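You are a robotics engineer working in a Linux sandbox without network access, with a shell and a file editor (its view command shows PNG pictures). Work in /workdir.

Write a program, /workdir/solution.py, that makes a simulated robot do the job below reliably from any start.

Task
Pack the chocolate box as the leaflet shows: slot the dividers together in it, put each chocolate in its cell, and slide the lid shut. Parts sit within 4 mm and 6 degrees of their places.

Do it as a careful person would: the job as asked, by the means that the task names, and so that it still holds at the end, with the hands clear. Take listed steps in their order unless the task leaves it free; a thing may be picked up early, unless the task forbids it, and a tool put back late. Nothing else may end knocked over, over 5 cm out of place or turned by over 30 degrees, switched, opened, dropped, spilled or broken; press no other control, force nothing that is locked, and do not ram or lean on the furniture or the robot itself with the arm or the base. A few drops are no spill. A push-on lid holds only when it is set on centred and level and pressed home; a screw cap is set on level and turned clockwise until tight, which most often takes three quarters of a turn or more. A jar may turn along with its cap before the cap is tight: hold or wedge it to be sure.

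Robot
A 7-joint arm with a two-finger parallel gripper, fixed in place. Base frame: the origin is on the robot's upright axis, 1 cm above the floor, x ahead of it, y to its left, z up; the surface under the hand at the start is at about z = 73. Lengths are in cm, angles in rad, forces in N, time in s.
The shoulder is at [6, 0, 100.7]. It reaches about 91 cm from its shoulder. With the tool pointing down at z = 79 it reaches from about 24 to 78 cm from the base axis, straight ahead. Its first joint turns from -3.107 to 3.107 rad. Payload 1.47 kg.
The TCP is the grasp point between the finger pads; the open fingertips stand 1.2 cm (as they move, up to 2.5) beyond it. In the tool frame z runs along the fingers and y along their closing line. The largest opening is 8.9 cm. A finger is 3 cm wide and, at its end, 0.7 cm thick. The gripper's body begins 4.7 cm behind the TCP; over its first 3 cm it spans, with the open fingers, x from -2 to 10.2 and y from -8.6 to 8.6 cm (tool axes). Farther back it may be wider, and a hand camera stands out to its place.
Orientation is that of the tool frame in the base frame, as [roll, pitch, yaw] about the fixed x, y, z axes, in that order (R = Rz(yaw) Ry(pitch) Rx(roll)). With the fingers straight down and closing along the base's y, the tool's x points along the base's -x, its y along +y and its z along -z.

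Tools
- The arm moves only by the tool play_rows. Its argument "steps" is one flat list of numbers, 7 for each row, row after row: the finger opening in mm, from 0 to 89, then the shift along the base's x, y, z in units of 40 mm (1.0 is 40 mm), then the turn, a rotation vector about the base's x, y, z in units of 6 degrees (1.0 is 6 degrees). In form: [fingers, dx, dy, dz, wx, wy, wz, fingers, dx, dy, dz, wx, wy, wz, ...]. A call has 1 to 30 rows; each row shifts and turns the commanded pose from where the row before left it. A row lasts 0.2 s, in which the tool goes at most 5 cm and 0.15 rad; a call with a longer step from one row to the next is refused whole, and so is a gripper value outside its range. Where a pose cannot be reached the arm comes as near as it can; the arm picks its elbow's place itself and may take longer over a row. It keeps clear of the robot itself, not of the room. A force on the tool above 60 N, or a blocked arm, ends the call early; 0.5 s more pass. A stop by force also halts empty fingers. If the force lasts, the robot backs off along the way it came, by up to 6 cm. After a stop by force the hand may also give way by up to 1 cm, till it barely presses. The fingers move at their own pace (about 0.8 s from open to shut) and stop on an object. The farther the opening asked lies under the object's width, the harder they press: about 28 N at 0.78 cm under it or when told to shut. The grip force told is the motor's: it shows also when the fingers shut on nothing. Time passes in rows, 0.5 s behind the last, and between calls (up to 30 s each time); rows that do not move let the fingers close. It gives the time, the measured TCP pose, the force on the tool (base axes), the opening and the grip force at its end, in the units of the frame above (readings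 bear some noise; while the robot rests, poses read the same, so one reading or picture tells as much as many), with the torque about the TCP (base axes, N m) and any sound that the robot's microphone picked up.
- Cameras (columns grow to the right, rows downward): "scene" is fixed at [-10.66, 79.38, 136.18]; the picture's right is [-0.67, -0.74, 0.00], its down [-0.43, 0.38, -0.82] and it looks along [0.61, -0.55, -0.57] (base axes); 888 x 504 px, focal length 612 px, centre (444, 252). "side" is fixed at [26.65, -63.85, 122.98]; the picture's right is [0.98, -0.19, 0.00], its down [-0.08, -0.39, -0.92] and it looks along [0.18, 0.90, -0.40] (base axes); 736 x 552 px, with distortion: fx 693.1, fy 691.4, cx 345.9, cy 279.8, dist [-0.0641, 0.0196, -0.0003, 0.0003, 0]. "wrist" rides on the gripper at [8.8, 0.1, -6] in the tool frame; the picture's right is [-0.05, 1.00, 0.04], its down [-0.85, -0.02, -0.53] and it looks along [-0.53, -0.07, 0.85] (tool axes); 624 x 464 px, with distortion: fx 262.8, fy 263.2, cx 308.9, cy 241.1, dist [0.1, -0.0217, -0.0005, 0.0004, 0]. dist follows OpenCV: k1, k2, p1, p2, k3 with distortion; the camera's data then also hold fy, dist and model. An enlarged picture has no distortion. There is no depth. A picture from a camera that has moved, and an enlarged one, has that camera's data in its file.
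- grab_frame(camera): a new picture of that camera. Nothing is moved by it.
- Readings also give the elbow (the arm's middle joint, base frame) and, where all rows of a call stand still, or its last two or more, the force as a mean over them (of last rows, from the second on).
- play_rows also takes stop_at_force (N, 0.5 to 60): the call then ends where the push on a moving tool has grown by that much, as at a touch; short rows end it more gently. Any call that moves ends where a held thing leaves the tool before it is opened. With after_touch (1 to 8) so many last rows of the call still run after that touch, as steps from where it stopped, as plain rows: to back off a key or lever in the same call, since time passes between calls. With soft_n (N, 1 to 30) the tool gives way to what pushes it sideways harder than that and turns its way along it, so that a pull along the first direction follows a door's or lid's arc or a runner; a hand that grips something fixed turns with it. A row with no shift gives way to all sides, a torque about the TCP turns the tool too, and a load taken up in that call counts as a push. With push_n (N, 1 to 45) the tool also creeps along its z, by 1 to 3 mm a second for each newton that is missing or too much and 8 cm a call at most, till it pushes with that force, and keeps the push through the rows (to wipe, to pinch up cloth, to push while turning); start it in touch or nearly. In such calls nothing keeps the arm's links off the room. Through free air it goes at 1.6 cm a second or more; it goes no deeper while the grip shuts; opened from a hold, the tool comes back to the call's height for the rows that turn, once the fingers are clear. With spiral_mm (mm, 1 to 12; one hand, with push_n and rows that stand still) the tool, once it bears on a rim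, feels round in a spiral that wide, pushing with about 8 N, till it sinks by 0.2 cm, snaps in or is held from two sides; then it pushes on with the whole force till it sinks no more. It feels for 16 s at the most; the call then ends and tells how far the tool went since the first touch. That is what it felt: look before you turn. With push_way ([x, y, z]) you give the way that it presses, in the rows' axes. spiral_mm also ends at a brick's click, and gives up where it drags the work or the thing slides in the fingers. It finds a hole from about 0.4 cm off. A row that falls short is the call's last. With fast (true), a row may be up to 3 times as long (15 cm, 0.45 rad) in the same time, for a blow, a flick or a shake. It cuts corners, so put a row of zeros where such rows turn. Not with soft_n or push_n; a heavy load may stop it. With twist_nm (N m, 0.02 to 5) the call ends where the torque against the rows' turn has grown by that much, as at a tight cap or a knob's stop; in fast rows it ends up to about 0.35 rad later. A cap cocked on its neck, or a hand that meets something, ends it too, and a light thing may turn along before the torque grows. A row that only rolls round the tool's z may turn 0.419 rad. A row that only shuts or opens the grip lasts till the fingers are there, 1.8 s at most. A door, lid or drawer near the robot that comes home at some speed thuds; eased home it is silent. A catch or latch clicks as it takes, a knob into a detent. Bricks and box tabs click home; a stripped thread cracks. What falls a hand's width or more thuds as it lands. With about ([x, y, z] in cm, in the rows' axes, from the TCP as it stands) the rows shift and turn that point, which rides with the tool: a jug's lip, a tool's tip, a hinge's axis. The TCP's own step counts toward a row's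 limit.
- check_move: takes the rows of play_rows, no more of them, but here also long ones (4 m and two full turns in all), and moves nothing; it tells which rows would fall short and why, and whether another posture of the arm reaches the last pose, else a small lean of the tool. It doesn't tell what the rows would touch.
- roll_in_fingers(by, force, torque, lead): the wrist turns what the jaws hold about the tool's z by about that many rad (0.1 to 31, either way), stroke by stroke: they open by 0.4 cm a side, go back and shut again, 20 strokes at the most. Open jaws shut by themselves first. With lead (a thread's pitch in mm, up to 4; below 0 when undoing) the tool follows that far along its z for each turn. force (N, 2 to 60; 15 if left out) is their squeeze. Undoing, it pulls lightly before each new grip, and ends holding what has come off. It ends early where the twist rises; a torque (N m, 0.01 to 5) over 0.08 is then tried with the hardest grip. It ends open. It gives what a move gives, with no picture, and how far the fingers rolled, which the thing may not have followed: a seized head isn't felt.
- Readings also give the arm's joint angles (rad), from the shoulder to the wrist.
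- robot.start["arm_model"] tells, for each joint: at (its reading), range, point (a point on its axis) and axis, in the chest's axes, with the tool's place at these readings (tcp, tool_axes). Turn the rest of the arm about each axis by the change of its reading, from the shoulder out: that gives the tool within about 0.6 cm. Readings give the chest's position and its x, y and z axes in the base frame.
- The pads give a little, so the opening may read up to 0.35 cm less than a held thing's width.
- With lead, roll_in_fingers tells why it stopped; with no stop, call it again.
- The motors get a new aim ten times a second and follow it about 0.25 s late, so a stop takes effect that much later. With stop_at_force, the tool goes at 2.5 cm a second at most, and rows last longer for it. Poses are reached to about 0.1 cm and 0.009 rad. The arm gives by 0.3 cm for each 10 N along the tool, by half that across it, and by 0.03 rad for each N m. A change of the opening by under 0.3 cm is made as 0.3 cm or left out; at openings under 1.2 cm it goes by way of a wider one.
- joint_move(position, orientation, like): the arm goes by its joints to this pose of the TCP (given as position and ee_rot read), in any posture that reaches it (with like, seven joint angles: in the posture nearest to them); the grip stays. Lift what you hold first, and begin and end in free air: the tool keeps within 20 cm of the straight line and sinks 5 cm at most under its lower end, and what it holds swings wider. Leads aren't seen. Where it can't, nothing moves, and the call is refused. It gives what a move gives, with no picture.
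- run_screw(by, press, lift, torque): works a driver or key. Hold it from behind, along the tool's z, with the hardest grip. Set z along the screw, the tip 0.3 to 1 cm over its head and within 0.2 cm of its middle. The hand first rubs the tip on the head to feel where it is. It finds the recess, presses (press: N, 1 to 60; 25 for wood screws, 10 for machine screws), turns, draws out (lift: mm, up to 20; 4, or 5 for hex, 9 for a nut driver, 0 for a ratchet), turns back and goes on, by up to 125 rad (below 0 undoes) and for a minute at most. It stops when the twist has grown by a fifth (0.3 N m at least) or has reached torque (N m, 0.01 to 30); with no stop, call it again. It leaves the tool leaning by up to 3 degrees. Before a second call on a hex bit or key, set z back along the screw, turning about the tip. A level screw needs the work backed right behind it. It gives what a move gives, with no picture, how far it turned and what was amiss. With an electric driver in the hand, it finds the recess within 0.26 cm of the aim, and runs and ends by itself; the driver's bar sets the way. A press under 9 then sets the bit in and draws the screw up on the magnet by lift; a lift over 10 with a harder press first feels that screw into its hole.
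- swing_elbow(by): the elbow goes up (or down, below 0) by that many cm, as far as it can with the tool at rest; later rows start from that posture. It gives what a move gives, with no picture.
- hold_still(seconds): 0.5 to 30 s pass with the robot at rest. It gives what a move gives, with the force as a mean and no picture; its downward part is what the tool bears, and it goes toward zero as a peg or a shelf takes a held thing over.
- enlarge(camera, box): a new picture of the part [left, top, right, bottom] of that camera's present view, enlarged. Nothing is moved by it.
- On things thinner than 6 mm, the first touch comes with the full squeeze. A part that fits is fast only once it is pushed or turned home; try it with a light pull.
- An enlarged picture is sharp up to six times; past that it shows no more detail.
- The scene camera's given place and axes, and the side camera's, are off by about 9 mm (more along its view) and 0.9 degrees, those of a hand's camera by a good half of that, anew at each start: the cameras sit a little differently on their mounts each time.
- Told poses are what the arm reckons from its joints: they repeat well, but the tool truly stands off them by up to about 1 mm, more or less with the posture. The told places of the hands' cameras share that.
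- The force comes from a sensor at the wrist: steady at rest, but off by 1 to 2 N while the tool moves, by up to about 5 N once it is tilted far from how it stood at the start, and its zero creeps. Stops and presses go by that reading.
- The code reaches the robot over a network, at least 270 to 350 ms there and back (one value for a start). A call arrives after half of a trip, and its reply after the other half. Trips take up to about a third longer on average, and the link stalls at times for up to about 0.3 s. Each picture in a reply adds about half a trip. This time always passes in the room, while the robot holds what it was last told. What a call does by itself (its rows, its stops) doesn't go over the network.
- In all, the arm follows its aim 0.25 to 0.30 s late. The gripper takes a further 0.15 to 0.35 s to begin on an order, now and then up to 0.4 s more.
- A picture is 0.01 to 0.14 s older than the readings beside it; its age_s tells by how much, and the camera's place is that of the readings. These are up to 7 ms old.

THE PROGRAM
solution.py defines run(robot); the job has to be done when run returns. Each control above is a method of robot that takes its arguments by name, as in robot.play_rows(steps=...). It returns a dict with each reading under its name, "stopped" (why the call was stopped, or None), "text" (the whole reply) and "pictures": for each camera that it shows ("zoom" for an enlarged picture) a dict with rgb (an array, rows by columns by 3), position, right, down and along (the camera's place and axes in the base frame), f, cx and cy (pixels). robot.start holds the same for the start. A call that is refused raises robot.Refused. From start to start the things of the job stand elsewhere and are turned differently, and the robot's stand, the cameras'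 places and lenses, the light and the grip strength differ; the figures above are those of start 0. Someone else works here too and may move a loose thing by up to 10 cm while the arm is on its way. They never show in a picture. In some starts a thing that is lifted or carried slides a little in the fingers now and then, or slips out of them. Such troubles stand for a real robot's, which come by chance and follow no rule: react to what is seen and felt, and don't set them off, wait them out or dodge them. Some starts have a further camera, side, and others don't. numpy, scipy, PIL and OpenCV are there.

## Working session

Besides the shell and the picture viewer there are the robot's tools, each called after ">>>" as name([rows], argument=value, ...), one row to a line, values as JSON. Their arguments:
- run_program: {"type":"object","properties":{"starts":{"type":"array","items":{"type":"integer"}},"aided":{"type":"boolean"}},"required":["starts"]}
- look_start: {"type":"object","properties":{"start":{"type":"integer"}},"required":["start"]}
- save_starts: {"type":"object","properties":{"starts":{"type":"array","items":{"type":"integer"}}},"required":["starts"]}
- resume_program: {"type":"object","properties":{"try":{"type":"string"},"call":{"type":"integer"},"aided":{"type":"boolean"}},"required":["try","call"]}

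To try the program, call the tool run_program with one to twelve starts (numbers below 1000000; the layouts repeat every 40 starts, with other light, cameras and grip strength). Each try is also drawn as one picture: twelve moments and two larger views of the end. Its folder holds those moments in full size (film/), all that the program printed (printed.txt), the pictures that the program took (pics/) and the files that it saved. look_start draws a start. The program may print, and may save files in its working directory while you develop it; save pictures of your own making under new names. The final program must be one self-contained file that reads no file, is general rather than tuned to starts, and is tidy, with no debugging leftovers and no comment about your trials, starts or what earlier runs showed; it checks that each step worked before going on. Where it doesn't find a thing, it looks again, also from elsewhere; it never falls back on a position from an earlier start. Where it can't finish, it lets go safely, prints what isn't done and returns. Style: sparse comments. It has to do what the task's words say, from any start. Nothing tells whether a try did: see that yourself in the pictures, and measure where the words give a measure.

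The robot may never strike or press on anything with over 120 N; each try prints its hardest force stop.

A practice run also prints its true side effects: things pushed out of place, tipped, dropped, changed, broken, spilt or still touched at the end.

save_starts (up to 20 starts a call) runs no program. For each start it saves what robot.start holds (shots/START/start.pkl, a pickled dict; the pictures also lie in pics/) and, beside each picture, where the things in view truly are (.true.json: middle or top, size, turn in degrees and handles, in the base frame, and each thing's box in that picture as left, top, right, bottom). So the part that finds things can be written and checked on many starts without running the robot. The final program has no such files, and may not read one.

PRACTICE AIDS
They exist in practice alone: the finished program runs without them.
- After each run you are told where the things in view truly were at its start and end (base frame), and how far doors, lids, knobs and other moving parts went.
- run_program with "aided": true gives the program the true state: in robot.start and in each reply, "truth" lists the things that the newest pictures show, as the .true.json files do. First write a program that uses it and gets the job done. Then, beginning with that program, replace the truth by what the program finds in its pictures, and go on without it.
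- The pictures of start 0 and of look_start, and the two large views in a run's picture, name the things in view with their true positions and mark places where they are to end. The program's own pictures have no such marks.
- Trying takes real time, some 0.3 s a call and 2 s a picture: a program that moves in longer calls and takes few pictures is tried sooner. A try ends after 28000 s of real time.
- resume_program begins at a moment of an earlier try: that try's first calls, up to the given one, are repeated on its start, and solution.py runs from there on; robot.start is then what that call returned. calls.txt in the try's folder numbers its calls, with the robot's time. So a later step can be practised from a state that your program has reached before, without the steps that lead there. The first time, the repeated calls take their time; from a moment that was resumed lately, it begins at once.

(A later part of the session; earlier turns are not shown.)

```bash
cd /workdir && cat src/a_base.py src/a_debug.py src/b_arm.py src/c_view.py src/c_w.py
```

```text
"""Packs the chocolate box: dividers, chocolates as the leaflet's chart shows, then the lid."""
import copy
import itertools
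import math
from contextlib import suppress

import cv2
import numpy as np
from scipy import ndimage
from scipy.spatial.transform import Rotation

X, Y, Z = np.eye(3)
DEG = math.pi / 180


class Trouble(Exception):
    """A step that did not work."""


# ---------------------------------------------------------------- geometry

def vec(*values):
    return np.array(values, float)


def unit(v):
    return v / (np.linalg.norm(v, axis=-1, keepdims=True) + 1e-12)


def norm(v):
    return float(np.linalg.norm(v))


def flat(v):
    return v * vec(1, 1, 0)


def wrap(angle, period=2 * math.pi):
    return (angle + period / 2) % period - period / 2


def heading(v):
    return math.atan2(v[1], v[0])


def toward(angle):
    return np.stack([np.cos(angle), np.sin(angle), np.zeros_like(angle)], -1)


def turn(rotvec):
    return cv2.Rodrigues(np.asarray(rotvec, float))[0]


def turn_of(matrix):
    return Rotation.from_matrix(matrix).as_rotvec()


def turn_between(a, b):
    axis = np.cross(a, b)
    return unit(axis) * math.atan2(norm(axis), a @ b)


def lattice(xs, ys, zs=(0,)):
    return np.array(list(itertools.product(xs, ys, zs)), float)


def ring(centre, radius, count=16):
    return centre + radius * toward(np.arange(count) * 2 * math.pi / count)


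class Pose:
    """A rigid placement; `a @ b` chains placements and `a(points)` maps points."""

    def __init__(self, p=(0, 0, 0), R=np.eye(3)):
        self.p, self.R = np.array(p, float), np.array(R, float)
        self.x, self.y, self.z = self.R.T

    def __matmul__(self, other):
        return Pose(self(other.p), self.R @ other.R)

    def __call__(self, points):
        return np.asarray(points, float) @ self.R.T + self.p

    def inv(self):
        return Pose(-self.p @ self.R, self.R.T)

    def moved(self, shift):
        return Pose(self.p + shift, self.R)

    def nudged(self, six):
        return self @ Pose(six[:3], turn(six[3:6]))

    def reversed(self):
        return self @ level((0, 0, 0), math.pi)

    def gap(self, other):
        return norm(self.p - other.p), norm(turn_of(self.R @ other.R.T))

    def blend(self, other, share):
        return Pose(self.p + share * (other.p - self.p),
                    turn(share * turn_of(other.R @ self.R.T)) @ self.R)

    @property
    def yaw(self):
        return heading(self.x)

    @property
    def tilt(self):
        return math.acos(min(1.0, abs(self.z[2])))


def level(p, yaw):
    return Pose(p, turn(Z * yaw))


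def pointing_down(yaw):
    return turn(Z * yaw) @ np.diag([1.0, -1.0, -1.0])


class Outline:
    """Points on a thing's edges, each with a stretch of edge and the way into the thing."""

    def __init__(self, points, along, inward, layer="wood"):
        self.points, self.along, self.inward, self.layer = points, along, inward, layer

    @classmethod
    def of(cls, edges, spacing=0.6, layer="wood"):
        rows = []
        for start, end, inward in edges:
            span = np.subtract(end, start)
            count = max(2, round(norm(span) / spacing))
            rows += [(start + span * (i + 0.5) / count, span / count, inward) for i in range(count)]
        return cls(*np.array(rows, float).transpose(1, 0, 2), layer)

    def at(self, pose, scale=1.0):
        return Outline(pose(self.points * scale), scale * self.along @ pose.R.T,
                       self.inward @ pose.R.T, self.layer)

    def part(self, keep):
        return Outline(self.points[keep], self.along[keep], self.inward[keep], self.layer)


def mirrored(edges, axis):
    flip = 1 - 2 * axis
    return edges + [tuple(flip * v for v in edge) for edge in edges]


DEBUG = 0
NOTES = []
VERBOSE = 0


def note(*items, level=1):
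    def text(v):
        if isinstance(v, (np.ndarray, list, tuple)):
            return '[' + ' '.join(text(u) for u in v) + ']'
        return ('%.3f' % v if abs(v) < 0.02 else '%.2f' % v) if isinstance(v, (float, np.floating)) else str(v)
    line = ' '.join(text(v) for v in items)
    NOTES.append('#%d ' % len(CALLS) + line)
    if level <= VERBOSE:
        print(NOTES[-1])


CALLS = []
STRENGTH = []
# ---------------------------------------------------------------- the arm

WIDE, HOVER, CARRY = 8.9, 8.8, 10.5
HAND = np.array([(0, 4, 0, 2.2), (0, -4, 0, 2.2), (0, 5.5, -5.5, 3.2), (0, -5.5, -5.5, 3.2),
                 (0, 0, -11, 6.5), (0, 0, -18, 5.5), (0, 0, -26, 7), (10, 0, -7, 3), (-6, 0, -12, 3)])
NO_LOAD = np.zeros((0, 3))


def fingertip(opening):
    """How far the fingertips stand beyond the TCP."""
    return math.sqrt(5.47 ** 2 - ((opening - 1.9) / 2) ** 2) - 2.97


def finger_room(pose, opening, points):
    """How far the points stay from the fingers."""
    x, y, z = np.moveaxis(pose.inv()(points), -1, 0)
    x, y, z = abs(x), abs(y) - opening / 2, z - fingertip(opening)
    plate = np.max([x - 1.5, y - 0.7, z], 0)
    backing = np.max([x - 0.85, y - 1.35 + np.minimum(z + 3.3, 0), z + 0.75], 0)
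    return np.minimum(plate, backing).min(-1)


def grips(tip, width, yaws=(0, math.pi)):
    """Tool poses that put the fingertips at this point of a part, each with the cost of its lean."""
    for yaw, lean in itertools.product(yaws, range(-35, 36, 5)):
        R = pointing_down(yaw) @ turn(Y * lean * DEG)
        yield abs(lean) / 10, Pose(tip - R[:, 2] * fingertip(width), R)


def skewed(pose, degrees):
    """The pose leant across the closing line; a light part follows the pads as it is lifted."""
    return pose @ Pose(2 * Z, turn(X * degrees * DEG)) @ Pose(-2 * Z)


class Slipped(Trouble):
    """The held thing left the fingers."""


class Unreached(Trouble):
    """The arm found no way to a pose."""


class Arm:
    def __init__(self, robot):
        self.robot = robot
        self.update(robot.start)
        self.shoulder = np.add(robot.start["chest position"], robot.start["arm_model"]["point"][1])
        self.asked = WIDE
        self.table = 74.0
        self.leaflet, self.load = None, NO_LOAD

    def ask(self, control, **arguments):
        try:
            self.update(getattr(self.robot, control)(**arguments))
        except self.robot.Refused as refusal:
            raise Unreached(f"the arm refused a move ({refusal})") from None

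    def update(self, reply):
        self.reply, self.opening = reply, reply["opening"]
        self.pose = Pose(reply["position"], Rotation.from_euler("xyz", reply["ee_rot"]).as_matrix())

    def bearing(self, point):
        return heading(point - self.shoulder)

    def radius(self, point):
        return norm(flat(point - self.shoulder))

    def posture(self, pose):
        """With the elbow up: the wrist's distance from the shoulder, its bend and its roll."""
        flange = pose.p - 24.7 * pose.z - self.shoulder
        forearm = flat(flange)
        for _ in range(3):
            side = unit(forearm - pose.z * (forearm @ pose.z))
            wrist = flange - 7.6 * side
            stretch = norm(wrist)
            fold = math.acos(min(1.0, (stretch ** 2 + 35.1 ** 2 - 29.8 ** 2) / (2 * 35.1 * stretch)))
            pitch = math.asin(wrist[2] / stretch) - fold - 0.222
            forearm = math.cos(pitch) * unit(flat(wrist)) + math.sin(pitch) * Z
        bend = math.asin(pose.z @ np.cross(unit(np.cross(Z, wrist)), forearm) * 0.999)
        return stretch, bend, math.atan2(side @ pose.y, side @ pose.x)

    def room(self, pose):
        """The hand's distance from the leaflet."""
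        if self.leaflet is None:
            return 99.0
        frame, span = self.leaflet
        balls = np.vstack([HAND, np.pad(self.load, ((0, 0), (0, 1)))])
        centres = (pose(balls[:, :3]) - frame.p) @ frame.R
        return (np.linalg.norm(centres - np.clip(centres, *span), axis=1) - balls[:, 3]).min()

    def effort(self, *poses):
        """Zero for easy poses, growing for awkward ones, infinite for impossible ones."""
        total = 0.0
        for pose in poses:
            stretch, bend, roll = self.posture(pose)
            room, lowest = self.room(pose), (pose(HAND[2:, :3])[:, 2] - HAND[2:, 3]).min()
            if not (19 < stretch < 64 and self.radius(pose.p) > 26 and bend > 0.25
                    and abs(roll) < 2.75 and room > -1 and lowest > self.table + 3):
                return math.inf
            total += (max(0, stretch - 60) / 4 + max(0, 24 - stretch) / 5 + 3 * max(0, 0.5 - bend)
                      + max(0, abs(roll) - 2.2) + max(0, 3 - room) ** 2)
        return total

    def play(self, poses, **options):
        """Runs through the poses and tells whether something stopped the arm."""
        for first in range(0, len(poses), 30):
            rows, before = [], self.pose
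            for pose in poses[first:first + 30]:
                rows += [10 * self.asked, *(pose.p - before.p) / 4,
                         *turn_of(pose.R @ before.R.T) / (6 * DEG)]
                before = pose
            self.ask("play_rows", steps=[float(v) for v in rows], **options)
            if "left the tool" in (self.reply["stopped"] or ""):
                raise Slipped("the part slipped out of the fingers")
            if self.reply["stopped"] or self.pose.gap(before)[0] > 0.9 or self.pose.gap(before)[1] > 0.03:
                return True
        return False

    def steps(self, start, goal, pace):
        distance, angle = start.gap(goal)
        count = max(1, math.ceil(max(distance / pace, angle / min(0.11, 0.06 * pace))))
        return [start.blend(goal, (i + 1) / count) for i in range(count)]

    def line(self, goal, pace=2.0):
        if self.play(self.steps(self.pose, goal, pace) + [goal]):
            raise Trouble("the arm was held up")

    def feel(self, goal, force=5.0, pace=0.5):
        """Moves slowly and tells whether it touched something on the way."""
        return self.play(self.steps(self.pose, goal, pace), stop_at_force=force)

    def settle(self, goal, tolerance=0.05, lever=8.0):
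        """Small corrections fall in the motors' dead band, so each goes by a short detour."""
        for _ in range(6):
            shift, angle = goal.p - self.pose.p, goal.gap(self.pose)[1]
            if norm(shift * (1, 1, 0.6)) < tolerance and angle * lever < tolerance:
                return
            detour = goal.nudged(vec(0, 0, 0, 0, 0, 0.02)).moved(0.4 * Z)
            self.play(self.steps(self.pose, detour, 2.0) + [goal, goal])
            tolerance *= 1.1

    def weigh(self):
        """The upward force on the resting tool."""
        self.ask("hold_still", seconds=0.8)
        return self.reply["force"][2]

    def jaws(self, opening):
        self.asked = min(max(opening, 0.0), WIDE)
        self.play([self.pose])

    def raised(self, pose, height):
        """The pose lifted to this height over the table, and drawn in if the reach ends."""
        goal = pose.moved(max(0.0, self.table + height - pose.p[2]) * Z)
        while self.posture(goal)[0] > max(64.4, self.posture(pose)[0]):
            goal = goal.moved(-0.1 * toward(self.bearing(goal.p)))
        return goal

    def rise(self, height, pace=2.0):
        goal = self.raised(self.pose, height)
        if goal.gap(self.pose)[0] > 0.2:
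            self.line(goal, pace)

    def route(self, goal, inward, upward, pace):
        """Poses to the goal by a bowed path, along which the wrist never turns through its stop."""
        def angles(pose):
            lean = turn_between(-Z, pose.z)
            own = turn(-Z * self.bearing(pose.p))
            return np.r_[own @ lean, heading(own @ turn(-lean) @ pose.x)]

        def at(share):
            p = self.pose.p + share * (goal.p - self.pose.p)
            bearing = self.bearing(p)
            bow = min(1.0, 2 * math.sin(math.pi * share))
            p = p + bow * (upward * Z - min(inward, self.radius(p) - 34) * toward(bearing))
            mixed = first + share * (last - first)
            return Pose(p, turn(Z * bearing) @ turn(mixed[:3]) @ pointing_down(mixed[3]))

        first, last = angles(self.pose), angles(goal)
        shares = np.linspace(0, 1, 61)
        fine = [at(share) for share in shares]
        rows = np.cumsum([0] + [max(np.divide(a.gap(b), (pace, 0.03 * pace))) + 1e-9
                                for a, b in zip(fine, fine[1:])])
        count = math.ceil(rows[-1]) + 2
        speeds = np.minimum(1, np.minimum(np.arange(1, count + 1), np.arange(count, 0, -1)) / 2.5)
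        return [at(share) for share in np.interp(np.cumsum(speeds) / speeds.sum(), rows / rows[-1], shares)]

    def travel(self, goal, pace=3.7):
        needed = min(2.0, self.room(self.pose), self.room(goal)) - 0.3
        for inward, upward in ((0, 0), (4, 0), (9, 0), (15, 4), (24, 8)):
            path = self.route(goal, inward, upward, pace)
            if all(self.room(pose) > needed and self.posture(pose)[0] < 64.5 for pose in path):
                break
        if self.play(path + [goal]):
            if self.reply["stopped"]:
                raise Trouble("the arm met something on its way")
            self.unwind(goal)
        self.lift_elbow(6)

    def unwind(self, goal):
        """Goes to the goal by the joints, well above the table, ending with the elbow up."""
        note('!! unwind', self.reply['joint angles'])
        self.rise(CARRY + 7)
        high = self.raised(goal, CARRY + 7)
        self.ask("joint_move", position=high.p.tolist(),
                 orientation=Rotation.from_matrix(high.R).as_euler("xyz").tolist(),
                 like=[self.bearing(high.p), 0.3, 0, 1.6, 0, 1.2, -self.posture(high)[2]])
        self.line(goal)

    def lift_elbow(self, allowed):
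        """Brings the elbow back up once it hangs this far to one side."""
        across = unit(np.cross(Z, self.pose.p - 24.7 * self.pose.z - self.shoulder))
        if abs(across @ (self.reply["elbow"] - self.shoulder)) > allowed:
            with suppress(Trouble):
                self.ask("swing_elbow", by=15)


# ---------------------------------------------------------------- pictures

class View:
    """A picture together with the place of the camera that took it."""

    def __init__(self, picture, correction=Pose()):
        self.rgb = picture["rgb"]
        u, _, vt = np.linalg.svd(np.c_[picture["right"], picture["down"], picture["along"]])
        self.pose = Pose(picture["position"], u @ vt) @ correction
        self.focal = vec(picture["f"], picture.get("fy", picture["f"]))
        self.centre = vec(picture["cx"], picture["cy"])
        self.dist = np.array(picture.get("dist", np.zeros(5)), float)
        self.size = vec(*self.rgb.shape[1::-1])
        self.colour = cv2.GaussianBlur(self.rgb.astype(np.float32), (0, 0), 0.7)
        self.wood = self.colour @ np.float32([2, -1, -0.4])
        self.tone = 20 * np.sqrt(self.colour + 4)
        self.ink = -self.colour.min(2)
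        self.hidden = np.zeros(self.rgb.shape[:2], np.uint8)

    def hide(self, corners):
        """Leaves out what lies behind the convex body with these corners."""
        pixels = np.clip(self.project(corners), -9999, 9999).astype(np.int32)
        cv2.fillConvexPoly(self.hidden, cv2.convexHull(pixels), 1)

    def placed(self, pose):
        other = copy.copy(self)
        other.pose = pose
        return other

    def project(self, points):
        q = (points - self.pose.p) @ self.pose.R
        x, y = np.moveaxis(q[..., :2] / np.maximum(q[..., 2:], 0.1), -1, 0)
        k1, k2, p1, p2, k3 = self.dist
        r = np.minimum(x * x + y * y, 2.5)
        gain = 1 + r * (k1 + r * (k2 + r * k3)) + 2 * np.clip(p1 * y + p2 * x, -0.1, 0.1)
        return np.stack([x * gain + p2 * r, y * gain + p1 * r], -1) * self.focal + self.centre

    def rays(self, pixels):
        shown = ((np.asarray(pixels, float) - self.centre) / self.focal).reshape(-1, 1, 2)
        true = cv2.undistortPoints(shown, np.eye(3), self.dist).reshape(-1, 2)
        return np.c_[true, np.ones(len(true))] @ self.pose.R.T

    def on_level(self, pixels, height):
        rays = self.rays(pixels)
        return self.pose.p + rays * (height - self.pose.p[2]) / np.minimum(rays[:, 2:], -1e-3)

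    def density(self, points):
        """Pixels to the centimetre at these points."""
        return self.focal[0] / np.maximum((points - self.pose.p) @ self.pose.z, 1)

    def shows(self, points):
        pixels = self.project(points)
        return ((pixels > 1) & (pixels < self.size - 2)).all(-1)

    def read(self, layer, pixels):
        """The layer's values at these pixels; NaN where they are not in view."""
        grid = np.clip(pixels, -9, 9999).astype(np.float32).reshape(len(pixels), -1, 2)
        values = cv2.remap(layer, grid, None, cv2.INTER_LINEAR, borderValue=(np.nan,) * 4)
        values[cv2.remap(self.hidden, grid, None, cv2.INTER_NEAREST) > 0] = np.nan
        return values.reshape(pixels.shape[:-1] + layer.shape[2:])

    def sample(self, layer, points):
        return self.read(layer, self.project(points))


class Marks:
    """The picture's edges that lie within `reach` cm of an outline's points."""

    def __init__(self, view, outline, reach):
        pixels = view.project(outline.points)
        along = (view.project(outline.points + 0.1 * outline.along) - pixels) * 10
        inward = view.project(outline.points + 0.01 * outline.inward) - pixels
        normal = unit(along[:, ::-1] * (-1, 1))
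        self.normal = normal * np.where((inward * normal).sum(1) < 0, -1, 1)[:, None]
        self.density = view.density(outline.points)
        step = np.maximum(reach * self.density, 1.5) / 12
        across = np.arange(-12, 13) * step[:, None]
        half = np.clip(step, 0.8, None)[:, None]

        def profile(offsets):
            spots = (pixels[:, None, None] + offsets[..., None, None] * self.normal[:, None, None]
                     + np.linspace(-0.4, 0.4, 5)[:, None] * along[:, None, None])
            return view.read(getattr(view, outline.layer), spots).mean(2)

        rise = profile(across + half) - profile(across - half)
        if rise.ndim == 3:
            rise = np.linalg.norm(rise, axis=2)
        self.seen = np.isfinite(rise).all(1)
        rise = np.nan_to_num(rise)
        before, here, after = rise[:, :-2], rise[:, 1:-1], rise[:, 2:]
        peaks = np.where((here >= before) & (here >= after), here, 0)
        best = np.arange(len(rise)), (peaks * (1 - 0.5 * np.linspace(-1, 1, 23) ** 2)).argmax(1)
        fine = 0.5 * (before - after)[best] / np.minimum((before + after - 2 * here)[best], -1e-6)
        self.pixels = pixels + ((best[1] - 11 + fine) * step)[:, None] * self.normal
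        self.found = self.seen & (peaks[best] > 5)

    def errors(self, view, outline):
        return ((view.project(outline.points) - self.pixels) * self.normal).sum(1) / self.density


def adjust(scene, slack, reaches):
    """The numbers, each within about its slack, for which scene(numbers) best fits the edges.

    scene(numbers) lists pairs of a view and an outline."""
    slack = np.array(slack, float)
    x = np.zeros(len(slack))
    for reach in reaches:
        marks = [Marks(view, outline, reach) for view, outline in scene(x * slack)]
        found = np.concatenate([m.found for m in marks])
        noise = np.hypot(reach / 6, 0.25 / np.concatenate([m.density for m in marks]))

        def errors(at):
            pairs = zip(marks, scene(at * slack))
            return np.concatenate([m.errors(*pair) for m, pair in pairs]) * found / noise

        start, base = x, errors(x)
        slopes = np.array([(errors(x + 1e-3 * e) - base) * 1e3 if free else 0 * base
                           for e, free in zip(np.eye(len(x)), slack)])
        for _ in range(8):
            left = base + (x - start) @ slopes
            weighted = slopes / (1 + left ** 2) / 4
            x = x - np.linalg.solve(weighted @ slopes.T + np.eye(len(x)), weighted @ left + x)
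    return x * slack


def support(pairs, tolerance=0.085, reach=0.25):
    """The share of the outlines' points in view that lie on an edge."""
    hits = seen = total = 0
    for view, outline in pairs:
        marks = Marks(view, outline, reach)
        near = abs(marks.errors(view, outline)) < np.maximum(tolerance, 0.6 / marks.density)
        hits, seen = hits + (marks.found & near).sum(), seen + marks.seen.sum()
        total += len(near)
    return hits / max(seen, 0.3 * total)


def fit(outline, scale, pose, views, slack, reaches=(0.6, 0.4, 0.25, 0.15, 0.1)):
    """The pose near the given one at which the outline fits the views, and its support."""
    def scene(x):
        placed = outline.at(pose.nudged(x), scale)
        return [(view, placed) for view in views]

    best = adjust(scene, slack, reaches)
    return pose.nudged(best), support(scene(best))


def edge_strength(view, outline, shifts):
    """For each shift of the outline, how much more the colour changes across it than along it."""
    step = max(0.06, 1 / view.density(outline.points[0]))
    points = outline.points + shifts[:, None]

    def change(way):
        return ((view.sample(view.tone, points + step * way) - view.sample(view.tone, points - step * way)) ** 2).sum(2)

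    across, along = change(outline.inward), change(unit(outline.along))
    share = (across - along) / (across + along + 40)
    return np.nansum(share, 1) / np.maximum(np.isfinite(share).sum(1), len(outline.points) / 2)


def strongest(fits):
    return max(fits, key=lambda found: found[-1])


class Plan:
    """A level square grid, for looking at pictures as if from straight above."""

    def __init__(self, centre, radius, cell):
        self.cell, self.corner = cell, flat(centre) - (radius, radius, 0)
        steps = np.arange(int(2 * radius / cell) + 1) * cell
        self.ground = self.corner + steps[None, :, None] * X + steps[:, None, None] * Y

    def picture(self, view, layer, height):
        return view.sample(layer, self.ground + height * Z)

    def index(self, points):
        """Rows and columns of these points, kept inside the grid."""
        at = np.rint((points - self.corner)[..., 1::-1] / self.cell).astype(int)
        return tuple(np.moveaxis(np.clip(at, 0, len(self.ground) - 1), -1, 0))

    def slopes(self, views, height, soft):
        """The mean direction in which the views turn more wood-coloured."""
        total = count = 0
        for view in views:
            wood = cv2.GaussianBlur(self.picture(view, view.wood, height), (0, 0), 0.7)
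            slope = np.dstack(np.gradient(wood)[::-1])
            size = np.linalg.norm(slope, axis=2, keepdims=True)
            total, count = total + np.nan_to_num(slope / (size + soft)), count + np.isfinite(size)
        return np.float32(total / np.maximum(count, 1))

    def match(self, slopes, outline):
        half = int(abs(outline.points[:, :2]).max() / self.cell) + 3
        stencil = np.zeros((2 * half + 1, 2 * half + 1, 2), np.float32)
        at = outline.points[:, :2] / self.cell + half
        for corner in itertools.product((0, 1), (0, 1)):
            cell = np.floor(at).astype(int) + corner
            share = (1 - abs(at - cell)).prod(1, keepdims=True) / len(at)
            np.add.at(stencil, (cell[:, 1], cell[:, 0]), share * outline.inward[:, :2])
        return sum(cv2.filter2D(slopes[..., i], -1, stencil[..., i], borderType=cv2.BORDER_CONSTANT)
                   for i in (0, 1))

    def peaks(self, score, count, apart):
        top = score == ndimage.maximum_filter(score, int(2 * apart / self.cell) + 1)
        return sorted(zip(*np.nonzero(top & (score > 0))), key=lambda at: -score[at])[:count]

    def search(self, views, outline, scale, heights, yaws, count, apart=2.0, soft=8):
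        """The likeliest level poses of an outline whose origin lies at one of these heights."""
        score = np.zeros(self.ground.shape[:2], np.float32)
        choice = np.zeros(score.shape + (2,))
        for height in heights:
            slopes = self.slopes(views, height + scale * np.median(outline.points[:, 2]), soft)
            for yaw in yaws:
                match = self.match(slopes, outline.at(level((0, 0, 0), yaw), scale))
                choice[match > score] = height, yaw
                score = np.maximum(score, match)
        return [level(self.ground[at] + choice[at][0] * Z, choice[at][1])
                for at in self.peaks(score, count, apart)]


class Eyes:
    """The cameras, with the corrections to their told places."""

    def __init__(self, arm):
        self.arm, self.robot = arm, arm.robot
        self.first = dict(self.robot.start["pictures"])
        self.correction = {name: Pose() for name in self.first}
        self.fixed = [name for name in self.first if name != "wrist"]
        self.mount = arm.pose.inv() @ View(self.first["wrist"]).pose

    def camera(self, name):
        view = View(self.first[name], self.correction[name])
        return view.placed(self.arm.pose @ self.mount @ self.correction[name]) if name == "wrist" else view

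    def picture(self, points, name):
        if points is not None:
            camera = self.camera(name)
            pixels = np.clip(camera.project(np.array(points)), 0, camera.size)
            share = max((np.ptp(pixels, axis=0) / camera.size).max(), 1 / 6)
            if share < 0.85:
                span = share * camera.size
                corner = np.clip((pixels.min(0) + pixels.max(0) - span) / 2, 0, camera.size - span)
                box = [int(v) for v in (*corner, *corner + span)]
                return self.robot.enlarge(camera=name, box=box)["pictures"]["zoom"]
        return self.robot.grab_frame(camera=name)["pictures"][name]

    def look(self, points=None, name="wrist"):
        """A new view, enlarged on the points where that gains detail."""
        view = View(self.picture(points, name), self.correction[name])
        half, tip = self.arm.opening / 2, fingertip(self.arm.opening)
        finger = np.vstack([lattice((-1.6, 1.6), (half - 0.12, half + thick), (tip - back,))
                            for thick, back in ((0.9, -0.1), (1.5, 0.7), (4.0, 6.0))])
        for side in (1, -1):
            view.hide(self.arm.pose(finger * (1, side, 1)))
        return view

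    def stance(self, target, distance, slant=0 * Z, yaw=None, off=18 * DEG):
        """A tool pose from which the wrist camera sees the target along about -(Z + slant)."""
        arm = self.arm
        outward = toward(arm.bearing(target))
        yaw = heading(outward) if yaw is None else yaw
        options = []
        for back, twist in itertools.product((0, 0.15, 0.3, 0.5, 0.8, 1.2, -0.3), range(-8, 9)):
            way = unit(Z + slant - back * outward)
            R = turn(turn_between(Z, way)) @ pointing_down(yaw + 0.35 * twist) @ turn(Y * off)
            pose = Pose(target + distance * way - R @ self.mount.p, R)
            pose = pose.moved(way * max(0.0, arm.table + 11 - pose.p[2]) / way[2])
            options.append((arm.effort(pose) + 4 * abs(back) + 0.3 * abs(twist), pose))
        return cheapest(options, "no place to look from")

    def look_from(self, points, distance, slant=0 * Z, yaw=None, off=18 * DEG):
        self.arm.rise(CARRY)
        with suppress(Unreached):
            self.arm.travel(self.stance(np.mean(points, 0), distance, slant, yaw, off))
        return self.look(points)

    def look_twice(self, spot, radius, distance=27, across=None, slant=0.3):
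        """Two views of a spot from either side, which together show heights."""
        across = toward(self.arm.bearing(spot) + math.pi / 2) if across is None else across
        nearer = math.copysign(slant, across @ (self.arm.pose.p - spot))
        return [self.look_from(ring(spot, radius), distance, side * across) for side in (nearer, -nearer)]


def cheapest(options, complaint):
    cost, choice = min(options, key=lambda option: option[0], default=(math.inf, None))
    if math.isinf(cost):
        raise Trouble(complaint)
    return choice
```

```bash
cd /workdir && cat src/d_kit.py src/e_leaflet.py src/f_box.py src/g_dividers.py src/g_fallen.py src/h_sweets.py
```

```text
# ---------------------------------------------------------------- the kit
# Sizes are those of a kit at scale 1. The box's x points to its open end, the lid's to its handle.

BOX_HALF, BOX_WALL, BOX_FLOOR, BOX_TOP, GROOVE = vec(9.8, 5.35, 0), 0.75, 0.5, 4.7, 3.7
CELLS = [vec(x, y, BOX_FLOOR) for y in (2.375, -2.375) for x in (6.9, 2.3, -2.3, -6.9)]
SLOTS = 4.6, 0.0, -4.6
LONG, SHORT, DIVIDER_THICK, DIVIDER_HIGH = 17.85, 8.9, 0.3, 2.8
BLOCK_TOP = 1.55
LID_HALF, LID_THICK = vec(9.375, 4.89, 0), 0.4
HANDLE, HANDLE_HALF = vec(8.68, 0, 1.6), vec(0.6, 2.5, 0)

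BOX_RIM = Outline.of(mirrored([
    (vec(-9.8, 5.35, 4.7), vec(9.8, 5.35, 4.7), -Y), (vec(-9.05, 4.6, 4.7), vec(8.8, 4.6, 4.7), Y),
    (vec(-9.8, 0, 4.7), vec(-9.8, 5.35, 4.7), X), (vec(-9.05, 0, 4.7), vec(-9.05, 4.6, 4.7), -X),
    (vec(9.8, 0, 3.7), vec(9.8, 3.9, 3.7), -X), (vec(9.05, 0.6, 3.7), vec(9.05, 3.9, 3.7), X),
    (vec(9.8, 4.7, 4.7), vec(9.8, 5.25, 4.7), -X)], Y))
BOX_SIDES = Outline.of(mirrored([(vec(-9.8, 5.35, 4.7), vec(9.8, 5.35, 4.7), -Y)]
                                + 6 * mirrored([(vec(9.8, 4.9, 4.7), vec(9.8, 5.25, 4.7), -X)], X), Y))
LID_FRAME = Outline.of(mirrored([
    (vec(-8.7, 4.89, 0), vec(9.3, 4.89, 0), -Y), (vec(-8.5, 3.99, 0), vec(7.8, 3.99, 0), Y),
    (vec(9.375, 3.3, 0), vec(9.375, 4.89, 0), -X), (vec(7.975, 3.2, 0), vec(7.975, 3.9, 0), X),
    (vec(-9.375, 0, -0.08), vec(-9.375, 4.5, -0.08), X), (vec(-8.625, 0, 0), vec(-8.625, 3.9, 0), -X)], Y))
LID_ENDS = LID_FRAME.part(LID_FRAME.inward[:, 0] != 0)
LID_WINDOW = [LID_FRAME.part((LID_FRAME.inward @ way > 0) & (LID_FRAME.points @ way > 0)) for way in (X, -X, Y, -Y)]


# ---------------------------------------------------------------- the leaflet
# Its frame lies in the middle of the chart, the picture of the packed box from above.

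SHEET = Pose((0, 0, 0), turn(X * 60 * DEG))
SHEET_SPAN = np.array([(-37.8, -6.6, -8), (6.2, 25.4, 0)])
CHART_HEIGHT, CHART_SCALE = 5.7, 0.49
CHART = Outline.of(mirrored([(vec(-4.8, 2.62, 0), vec(4.8, 2.62, 0), -Y)], Y)
                   + mirrored([(vec(4.8, -2.62, 0), vec(4.8, 2.62, 0), -X)], X), 0.5, "ink")


def chart_guesses(view, table, shoulder):
    """Poses and sizes at which the view shows a dark oblong on white paper, the likeliest first."""
    dark = np.vstack([lattice((-4.3, -2.2, 0, 2.2, 4.3), (-2.1, 0, 2.1)), lattice((-12, -9), (-0.8,))])
    paper = np.vstack([lattice((-4, -2, 0, 2, 4), (-3.4, 3.4)), lattice((5.6,), (-2, 0, 2)),
                       lattice((-13, -10, -7), (-4, 6.5))])
    spots = Plan(shoulder, 115, 0.6).ground.reshape(-1, 3) + (table + CHART_HEIGHT) * Z
    spots = spots[view.shows(spots)]
    column, row = view.project(spots).astype(int).T
    light = -cv2.blur(view.ink, (5, 5))
    contrast = light - ndimage.grey_closing(light, int(view.size[0] / 14))
    spots = spots[np.argsort(contrast[row, column])[:12000]]
    facing = heading(view.on_level([view.centre], table)[0] - shoulder) - math.pi / 2
    guesses = []
    for yaw, size in itertools.product(facing + np.arange(-70, 71, 10) * DEG, (0.78, 0.9, 1.02)):
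        sheet = level((0, 0, 0), yaw) @ SHEET
        inside, outside = (-view.sample(view.ink, spots[:, None] + sheet(size * p)) for p in (dark, paper))
        score = np.nan_to_num((outside.mean(1) - outside.std(1) - inside.mean(1) - inside.std(1))
                              / (outside.mean(1) + 40))
        guesses += [(score[i], sheet.moved(spots[i]), size) for i in np.argsort(-score)[:20]]
    chosen = []
    for score, pose, size in sorted(guesses, key=lambda guess: -guess[0]):
        if score > 0.15 and all(norm(pose.p - other.p) > 6 for other, _ in chosen):
            chosen.append((pose, size))
    return chosen[:3]


def read_chart(view, guess, size):
    """The chart's pose, its size and the kind that it shows in each cell, or None."""
    def placed(x):
        return Pose(guess.p + (x[0], x[1], 0), turn(Z * x[2]) @ guess.R @ turn(X * x[3])), size + x[4]

    def scene(x):
        return [(view, CHART.at(*placed(x)))]

    best = adjust(scene, (2, 2, 0.2, 0.02, 0.1), (1, 0.8, 0.6, 0.4, 0.2, 0.1))
    pose, size = placed(best)
    paper = np.median(view.sample(view.colour, pose(size * lattice(range(-4, 5), (-3.5, 3.5)))), 0)
    discs = np.array([ring(CHART_SCALE * flat(cell), 0.38) for cell in CELLS])
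    colours = view.sample(view.colour, pose(size * discs)) / (paper + 1)
    if support([(view, CHART.at(pose, size))], 0.1) < 0.65 or not np.isfinite(colours).all():
        return None
    r, g, b = np.median(colours, 1).T
    traits = {"dark": b - 2 * r, "gold": g - b, "white": b, "red": r - g}
    kinds = [None] * len(CELLS)
    for kind, trait in traits.items():
        first, second, third = np.argsort(-trait)[:3]
        if trait[second] - trait[third] > 0.06:
            kinds[first] = kinds[second] = kind
    return (pose, size, kinds) if all(kinds) else None


# ---------------------------------------------------------------- finding the box and the lid

def box_in(views, table, centre, radius, scale, heave=0.0):
    """The best fit of the box within the radius, and its support."""
    plan, fits = Plan(centre, radius + 12, 0.3), [(Pose(centre), 0)]
    for guess in plan.search(views, BOX_RIM, scale, [table], np.arange(0, 180, 3) * DEG, 4):
        fits += [fit(BOX_RIM, scale, pose, views, (1, 1, heave, 0, 0, 0.1)) for pose in (guess, guess.reversed())]
    return strongest(fits)


def calibrate(views, box, scale, heave):
    """The correction to the wrist camera's place under which all views agree on the box."""
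    def state(x):
        return Pose().nudged(x[:6]), box.nudged(x[6:12]), scale + x[12]

    def scene(x):
        correction, pose, size = state(x)
        rim = BOX_RIM.at(pose, size)
        return [(view.placed(view.pose @ correction), rim) for view in views]

    best = adjust(scene, (0.5, 0.5, 0.5, 0.01, 0.01, 0.01, 1, 1, heave, 0.002, 0.002, 0.05, 0.04),
                  (1.2, 1, 0.8, 0.6, 0.4, 0.3, 0.2, 0.15, 0.1))
    return *state(best), support(scene(best))


def aligned(view, box, scale):
    """The camera's pose under which the view agrees with the box's pose, and its support."""
    rim, fits = BOX_RIM.at(box, scale), [(view.pose, 0)]
    guesses = Plan(box.p, 17, 0.2).search([view], BOX_RIM, scale, [box.p[2]], box.yaw + vec(-1, 0, 1) * DEG, 6, 0.4)
    for guess in [box] + guesses:
        start = view.pose.moved(box.p - guess.p)
        best = adjust(lambda x: [(view.placed(start.nudged(x)), rim)], (1, 1, 1.5, 0.016, 0.016, 0.016),
                      (0.4, 0.3, 0.2, 0.15, 0.1))
        fits.append((start.nudged(best), support([(view.placed(start.nudged(best)), rim)])))
    return strongest(fits)


def fit_lid(views, scale, lid, slack, edges=LID_FRAME):
    """Fits the lid about its handle, by the edges whose side faces the cameras do not see."""
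    pivot = Pose(scale * flat(HANDLE))
    sights = [unit(lid.inv()(view.pose.p) - edges.points) for view in views]
    sharp = [edges.part((edges.inward * sight).sum(1) > -0.25 * sight[:, 2]) for sight in sights]

    def placed(x):
        return (lid @ pivot).nudged(x) @ pivot.inv()

    def scene(x):
        return [(view, outline.at(placed(x), scale)) for view, outline in zip(views, sharp)]

    best = adjust(scene, slack, (0.5, 0.35, 0.25, 0.15, 0.1))
    return placed(best), support(scene(best))


def lid_in(views, centre, radius, scale):
    """The best fit of a lid that lies round the centre, at about its height, and its support."""
    plan, fits = Plan(centre, radius + 12, 0.3), [(Pose(centre), 0)]
    for view in views:
        for guess in plan.search([view], LID_FRAME, scale, [centre[2]], np.arange(0, 180, 3) * DEG, 4):
            for pose in (guess, guess.reversed()):
                pose, score = fit(LID_FRAME, scale, pose, views, (1, 1, 1, 0.15, 0.1, 0.1),
                                  (1.2, 1, 0.8, 0.6, 0.4, 0.25, 0.15, 0.1))
                fits.append((pose, score * has_handle(views, pose, scale)))
    return strongest(fits)


def has_handle(views, lid, scale):
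    """Near 1 where the dark handle shows on the lighter frame at the expected end."""
    def red(points):
        values = np.concatenate([view.sample(view.colour, lid(scale * points))[:, 0] for view in views])
        return np.median(values[np.isfinite(values)]) if np.isfinite(values).any() else math.nan

    handle, frame = HANDLE + lattice((-0.3, 0.3), range(-2, 3)), lattice((8.8, 9.1), (-3.9, -3.4, 3.4, 3.9))
    return float(np.clip(np.nan_to_num(1 - red(handle) / (red(frame) + 1)) / 0.12, 0, 1))


# ---------------------------------------------------------------- finding dividers
# A divider's frame lies in the middle of its top edge, with x along it and z up.

def divider_top(length, sides=True, ends=True):
    if length == LONG:
        stops = sorted([-LONG / 2, LONG / 2] + [x + side for x in SLOTS for side in (-0.28, 0.28)])
    else:
        stops = [0.08 - SHORT / 2, SHORT / 2 - 0.08]
    edges, half = [], DIVIDER_THICK / 2
    for start, end in zip(stops[::2], stops[1::2]):
        if sides:
            edges += [(vec(start + 0.1, half, 0), vec(end - 0.1, half, 0), -Y)]
        if ends:
            edges += [(vec(x, 0, 0), vec(x, 0.1, 0), way) for x, way in ((start, X), (end, -X))]
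    return Outline.of(mirrored(edges, Y), 0.4)


def divider_silhouette(length, scale, pose, view):
    half, axes = scale * vec(length, DIVIDER_THICK, DIVIDER_HIGH) / 2, np.eye(3)
    middle = pose.moved(-half[2] * pose.z)
    eye, edges = middle.inv()(view.pose.p), []
    for front, back in itertools.product([*axes, *-axes], repeat=2):
        if front @ back == 0 and front @ eye > abs(front) @ half and back @ eye <= abs(back) @ half:
            spot, along = (front + back) * half, np.cross(front, back)
            inward, reach = unit(np.cross(along, spot - eye)), along * np.maximum(half - 0.25, 0.1)
            edges.append((spot - reach, spot + reach, inward))
    return Outline.of(edges, 0.35, "tone").at(middle)


def fit_divider(views, length, scale, pose):
    """A standing divider's pose and support."""
    slack = 0.2, 0.2, 0.3, 0, 0.05, 0.03
    pose, _ = fit(divider_top(length, ends=False), scale, pose, views, slack, (0.25, 0.2, 0.15))
    pose, ends = fit(divider_top(length, sides=False), scale, pose, views, (1, 0, 0, 0, 0, 0), (0.8, 0.5, 0.3))
    pose, whole = fit(divider_top(length), scale, pose, views, slack, (0.2, 0.15, 0.1))
    sightings = sum(view.shows(divider_top(length).at(pose, scale).points) for view in views)
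    seen = np.mean(sightings > 0) ** 3 * min(1.0, 2.5 * np.mean(sightings > 1))
    return pose, seen * whole * (0.5 + 0.5 * ends) * min(1.0, 1.5 * shine(views, pose, length * scale))


def held_divider(close, afar, length, scale, part, pivot):
    """The pose of a divider that may have slid in its own plane or turned about the pivot."""
    def turned(degrees):
        pose = part @ Pose(pivot, turn(Y * degrees * DEG)) @ Pose(-pivot)
        shifts = lattice(np.arange(-8, 9) / 10, (0,), np.arange(-8, 10) / 10) @ pose.R.T
        strength = np.mean([edge_strength(view, divider_silhouette(length, scale, pose, view), shifts)
                            for view in afar], 0) - 0.05 * np.linalg.norm(shifts, axis=1) - abs(degrees) / 200
        return pose.moved(shifts[strength.argmax()]), strength.max()

    def scene(x):
        pose = guess.nudged(x)
        return ([(close, divider_top(length).at(pose, scale))]
                + [(view, outline.at(pose @ guess.inv())) for view, outline in zip(afar, outlines)])

    guess = strongest([(part, 0.3)] + [turned(degrees) for degrees in np.arange(-15, 16) * LONG / length if afar])[0]
    outlines = [divider_silhouette(length, scale, guess, view) for view in afar]
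    best = adjust(scene, (0.3, 0.1, 0.15, 0, 0.02, 0.01), (0.3, 0.2, 0.15, 0.1))
    return guess.nudged(best), max(support([pair]) for pair in scene(best))


def shine(views, pose, length):
    """How bright a divider's top edge is, against the brightest wood close by."""
    along = np.linspace(-0.47, 0.47, 24) * length
    shares = []
    for view in views:
        wood = view.sample(view.wood, pose(lattice(along, np.linspace(-1.5, 1.5, 21)))).reshape(24, 21)
        wood = wood[np.isfinite(wood[:, 10])]
        if len(wood) > 5:
            low, high = np.nanpercentile(wood, (10, 96))
            shares.append((np.percentile(wood[:, 10], 25) - low) / (high - low + 20))
    return min(shares, default=0.0)


def dividers_in(views, centre, radius, table, scale, lengths):
    """Pairs of length and pose of the dividers that stand within the radius."""
    plan, found = Plan(centre, radius, 0.12), []
    heights = table + scale * (DIVIDER_HIGH + vec(0, 0.6, 1.5))

    def taken(pose):
        return any((abs(other.inv()(pose.p)) < (size * scale / 2 + 2, 0.3, 9)).all() for size, other in found)

    for length in sorted(set(lengths), reverse=True):
        yaws = np.arange(0, 180, 27 / length) * DEG
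        fits = []
        for guess in plan.search(views, divider_top(length), scale, heights, yaws, 60, 0.3):
            if not taken(guess) and len(fits) < 6 * lengths.count(length) + 4:
                fits.append(fit_divider(views, length, scale, guess))
        for pose, score in sorted(fits, key=lambda pair: -pair[1]):
            wanted = sum(size == length for size, _ in found) < lengths.count(length)
            if DEBUG and not taken(pose): print('%.2f'%score,end='* ' if wanted and score>.5 else ' ')
            if wanted and score > 0.45 and not taken(pose):
                found.append((length, pose))
    return found


def wooden(view):
    r, g, _ = np.moveaxis(view.colour, 2, 0)
    warmth = (r - g) / (r + g + 20)
    return np.float32(warmth > np.median(warmth) + 0.05)


def woodwork(views, centre, table):
    """Points at the heights of the divider block at which no view shows the bare table."""
    plan = Plan(centre, 20, 0.3)
    points = np.vstack([plan.ground + (table + height) * Z for height in (0.6, 1.2)])
    return points[np.fmin.reduce([view.sample(wooden(view), points) for view in views]) > 0.5]


def clutter(views, centre, table, known):
    """Places with many wooden edges, apart from the known ones, the busiest first."""
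    plan, busy = Plan(centre, 65, 0.25), 0
    for view in views:
        edges = np.hypot(*np.gradient(view.wood))
        layer = wooden(view) * edges / (edges + 10)
        busy = np.maximum(busy, cv2.GaussianBlur(np.nan_to_num(plan.picture(view, layer, table + 2)), (0, 0), 12))
    for point, radius in known:
        busy[np.linalg.norm(plan.ground - flat(point), axis=2) < radius] = 0
    return [plan.ground[at] + (table + 3) * Z for at in plan.peaks(busy, 4, 12)]


# A face's frame lies in its middle, with z out of the divider and y towards the top edge.

def divider_face(length, width=DIVIDER_HIGH):
    x, y = length / 2, width / 2
    return Outline.of(mirrored([(vec(0.3 - x, y, 0), vec(x - 0.3, y, 0), -Y)], Y)
                      + 2 * mirrored([(vec(x, 0.3 - y, 0), vec(x, y - 0.3, 0), -X)], X))


def looks_like_face(views, face, length, scale):
    """Near 1 for evenly bright wood that stops at both ends and is dark at the notches."""
    def wood(points):
        return np.vstack([view.sample(view.wood, face(scale * points)) for view in views])

    def typical(values, rank=50):
        return float(np.nanpercentile(np.append(values, 0), rank))

    def dip(spots):
        rows = wood(spots[:, None] + lattice(np.arange(-6, 7) / 10, (0,)))
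        return typical(1 - rows[:, 4:9].min(1) / np.maximum(rows[:, [0, -1]].min(1), 20))

    notches = lattice(SLOTS, (0.4, 0.7, 1.0)) if length == LONG else lattice((0,), (-0.4, -0.7, -1.0))
    stations = [-length / 2 - 0.8, *np.linspace(0.6 - length / 2, length / 2 - 0.6, 4), length / 2 + 0.8]
    before, *inside, after = (typical(wood(lattice((x,), np.linspace(-1, 1, 5))), 78) for x in stations)
    bright = max(typical(wood(lattice(stations, np.linspace(-3, 3, 41))), 95), 20)
    lit = typical(wood(lattice(stations[1:-1], np.linspace(-1, 1, 5)))) / (0.3 + 0.5 * face.z[2])
    marks = ((dip(notches) - abs(dip(-notches))) / 0.12, min(min(inside) / 0.55, lit) / bright,
             0.8 + min(inside[0] - before, inside[-1] - after) / bright / 0.6,
             np.mean([view.shows(face.p) for view in views]))
    return np.prod(np.clip(marks, 0, 1) ** (1, 3, 1, 1))


def fallen_in(views, centre, radius, table, scale):
    """Pairs of length and face of the dividers that lie or lean within the radius."""
    plan, fits, found = Plan(centre, radius + 6, 0.3), [], []
    for length, roll in itertools.product((LONG, SHORT), (0, 0.6, 1.0)):
        outline = divider_face(length, DIVIDER_HIGH * math.cos(roll))
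        heights, yaws = table + np.arange(0.3, 5.2, 0.8), np.arange(0, 180, 50 / length) * DEG
        for guess in plan.search(views, outline, scale, heights, yaws, 8, 1.0):
            for angle in {roll, -roll}:
                pose, score = fit(divider_face(length), scale, guess @ Pose(R=turn(X * angle)), views,
                                  (1, 1, 1, 0.4, 0.2, 0.1), (0.9, 0.7, 0.5, 0.4, 0.25, 0.15, 0.1))
                fits += [(score * looks_like_face(views, face, length, scale), length, face)
                         for face in (pose, pose.reversed())]
    for score, length, face in sorted(fits, key=lambda row: -row[0] - row[1] / 30):
        taken = any((abs(other.inv()(face.p)) < (max(size, length) / 2, 1.1, 2.2 if size == length else 0.7)).all()
                    for size, other in found)
        if score > 0.55 and not taken:
            found.append((length, face))
            if DEBUG: face.score = score
    return found


# ---------------------------------------------------------------- finding chocolates
# A chocolate's frame lies in the middle of its foot. Profiles list radius and height.

PLATTER = 0.6
CUP = [(1.2, 0), (1.46, 1.1)]
PROFILES = {"dark": [(1.4, 1.55), (1.25, 2.0), (0.9, 2.35), (0.4, 2.56)],
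            "gold": [(1.4, 1.75), (0.1, 2.9)],
            "white": [(1.4, 1.8), (1.25, 2.05)],
            "red": [(1.4, 1.85), (1.05, 2.3)]}
GRIP_HEIGHTS = {"dark": 1.22, "gold": 1.33, "white": 1.5, "red": 1.48}


def silhouette(kind, scale, pose, view):
    radii, heights = scale * np.array(CUP + PROFILES[kind]).T
    sight = unit(pose(1.3 * Z) - view.pose.p)
    across = unit(np.cross(sight, view.pose.y))
    outward = ring(0, 1, 28)[:, :2] @ (across, np.cross(sight, across))
    rise = outward @ pose.z
    sideways = outward - rise[:, None] * pose.z
    widest = (np.linalg.norm(sideways, axis=1)[:, None] * radii + rise[:, None] * heights).argmax(1)
    points = pose.p + radii[widest, None] * unit(sideways) + heights[widest, None] * pose.z
    return Outline(points, 0.25 * np.cross(outward, sight), -outward, "tone")


def kind_at(views, pose, scale):
    """The kind of chocolate whose colour the views show at this place, if any."""
    spots = np.vstack([pose(scale * ring(1.85 * Z, radius)) for radius in (0.6, 0.85, 1.1, 1.2)])
    colours = np.vstack([view.sample(view.colour, spots) for view in views])
    r, g, b = colours = colours[np.isfinite(colours).all(1)].T
    if len(r) < 25:
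        return None
    bright = colours.max(0)
    vivid, yellowness = 1 - (colours.min(0) + 5) / (bright + 5), (g - b) / np.maximum(r - b, 1)
    shares = {"red": np.mean((vivid > 0.55) & (yellowness < 0.32) & (r > 55)) / 0.2,
              "gold": np.mean((vivid > 0.5) & (yellowness > 0.42) & (r > 0.85 * g) & (g > 45)) / 0.35,
              "white": np.mean((vivid < 0.3) & (g > 110) & (r > 0.85 * g)) / 0.6,
              "dark": np.mean((vivid < 0.7) & (bright < 125) & (r > 0.95 * b)) / 0.7}
    if DEBUG > 1: print(vec(*shares.values()))
    kind = max(shares, key=shares.get)
    return kind if shares[kind] > 1 else None


def fit_chocolate(views, kind, scale, pose, heave=0.0, reach=0.8):
    """A chocolate's pose near the given one, and its support."""
    def scene(x):
        return [(view, silhouette(kind, scale, pose.moved(x), view)) for view in views]

    steps = np.linspace(-reach, reach, 21)
    shifts = lattice(steps, steps, np.arange(-heave, heave + 0.01, 0.2))
    strength = np.mean([edge_strength(*pair, shifts) for pair in scene(0)], 0)
    pose = pose.moved(shifts[strength.argmax()])
    best = adjust(scene, (0.2, 0.2, heave / 2), (0.2, 0.15))
    if DEBUG: STRENGTH.append(strength.max())
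    return pose.moved(best), support(scene(best), 0.1, 0.2) * min(1.0, strength.max() / 0.65)


def chocolates_in(views, centre, radius, scale, heave=0.0):
    """Pairs of kind and pose of the chocolates that stand round the centre, at about its height."""
    plan, grain = Plan(centre, radius + 2, 0.16), 0
    for view in views:
        colour = cv2.GaussianBlur(plan.picture(view, view.colour, centre[2] + 1.3 * scale), (0, 0), 1.0)
        dy, dx = np.gradient(colour, axis=(0, 1))
        xx, xy, yy = (dx * dx).sum(2), (dx * dy).sum(2), (dy * dy).sum(2)
        grain = grain + np.nan_to_num(np.dstack([xx - yy, 2 * xy]) / (xx + yy + 25)[..., None])
    angles = np.arange(60) * 6 * DEG
    circle = Outline(1.45 * scale * toward(angles), None, toward(2 * angles))
    found = []
    for at in plan.peaks(plan.match(np.float32(grain), circle), 24, 1.5):
        pose = Pose(plan.ground[at] + centre[2] * Z)
        kind = kind_at(views, pose, scale)
        if kind and norm(pose.p - centre) < 1.5 * radius:
            pose, score = fit_chocolate(views, kind, scale, pose, heave)
            if DEBUG>1: print(kind,'%.2f'%score,end=' | ')
            whole = all(view.shows(ring(pose(Z), 1.5)).all() for view in views)
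            new = all(norm(pose.p - other.p) > 2 for _, other in found)
            if score > 0.7 and whole and new and kind_at(views, pose, scale) == kind:
                found.append((kind, pose))
    return found
```

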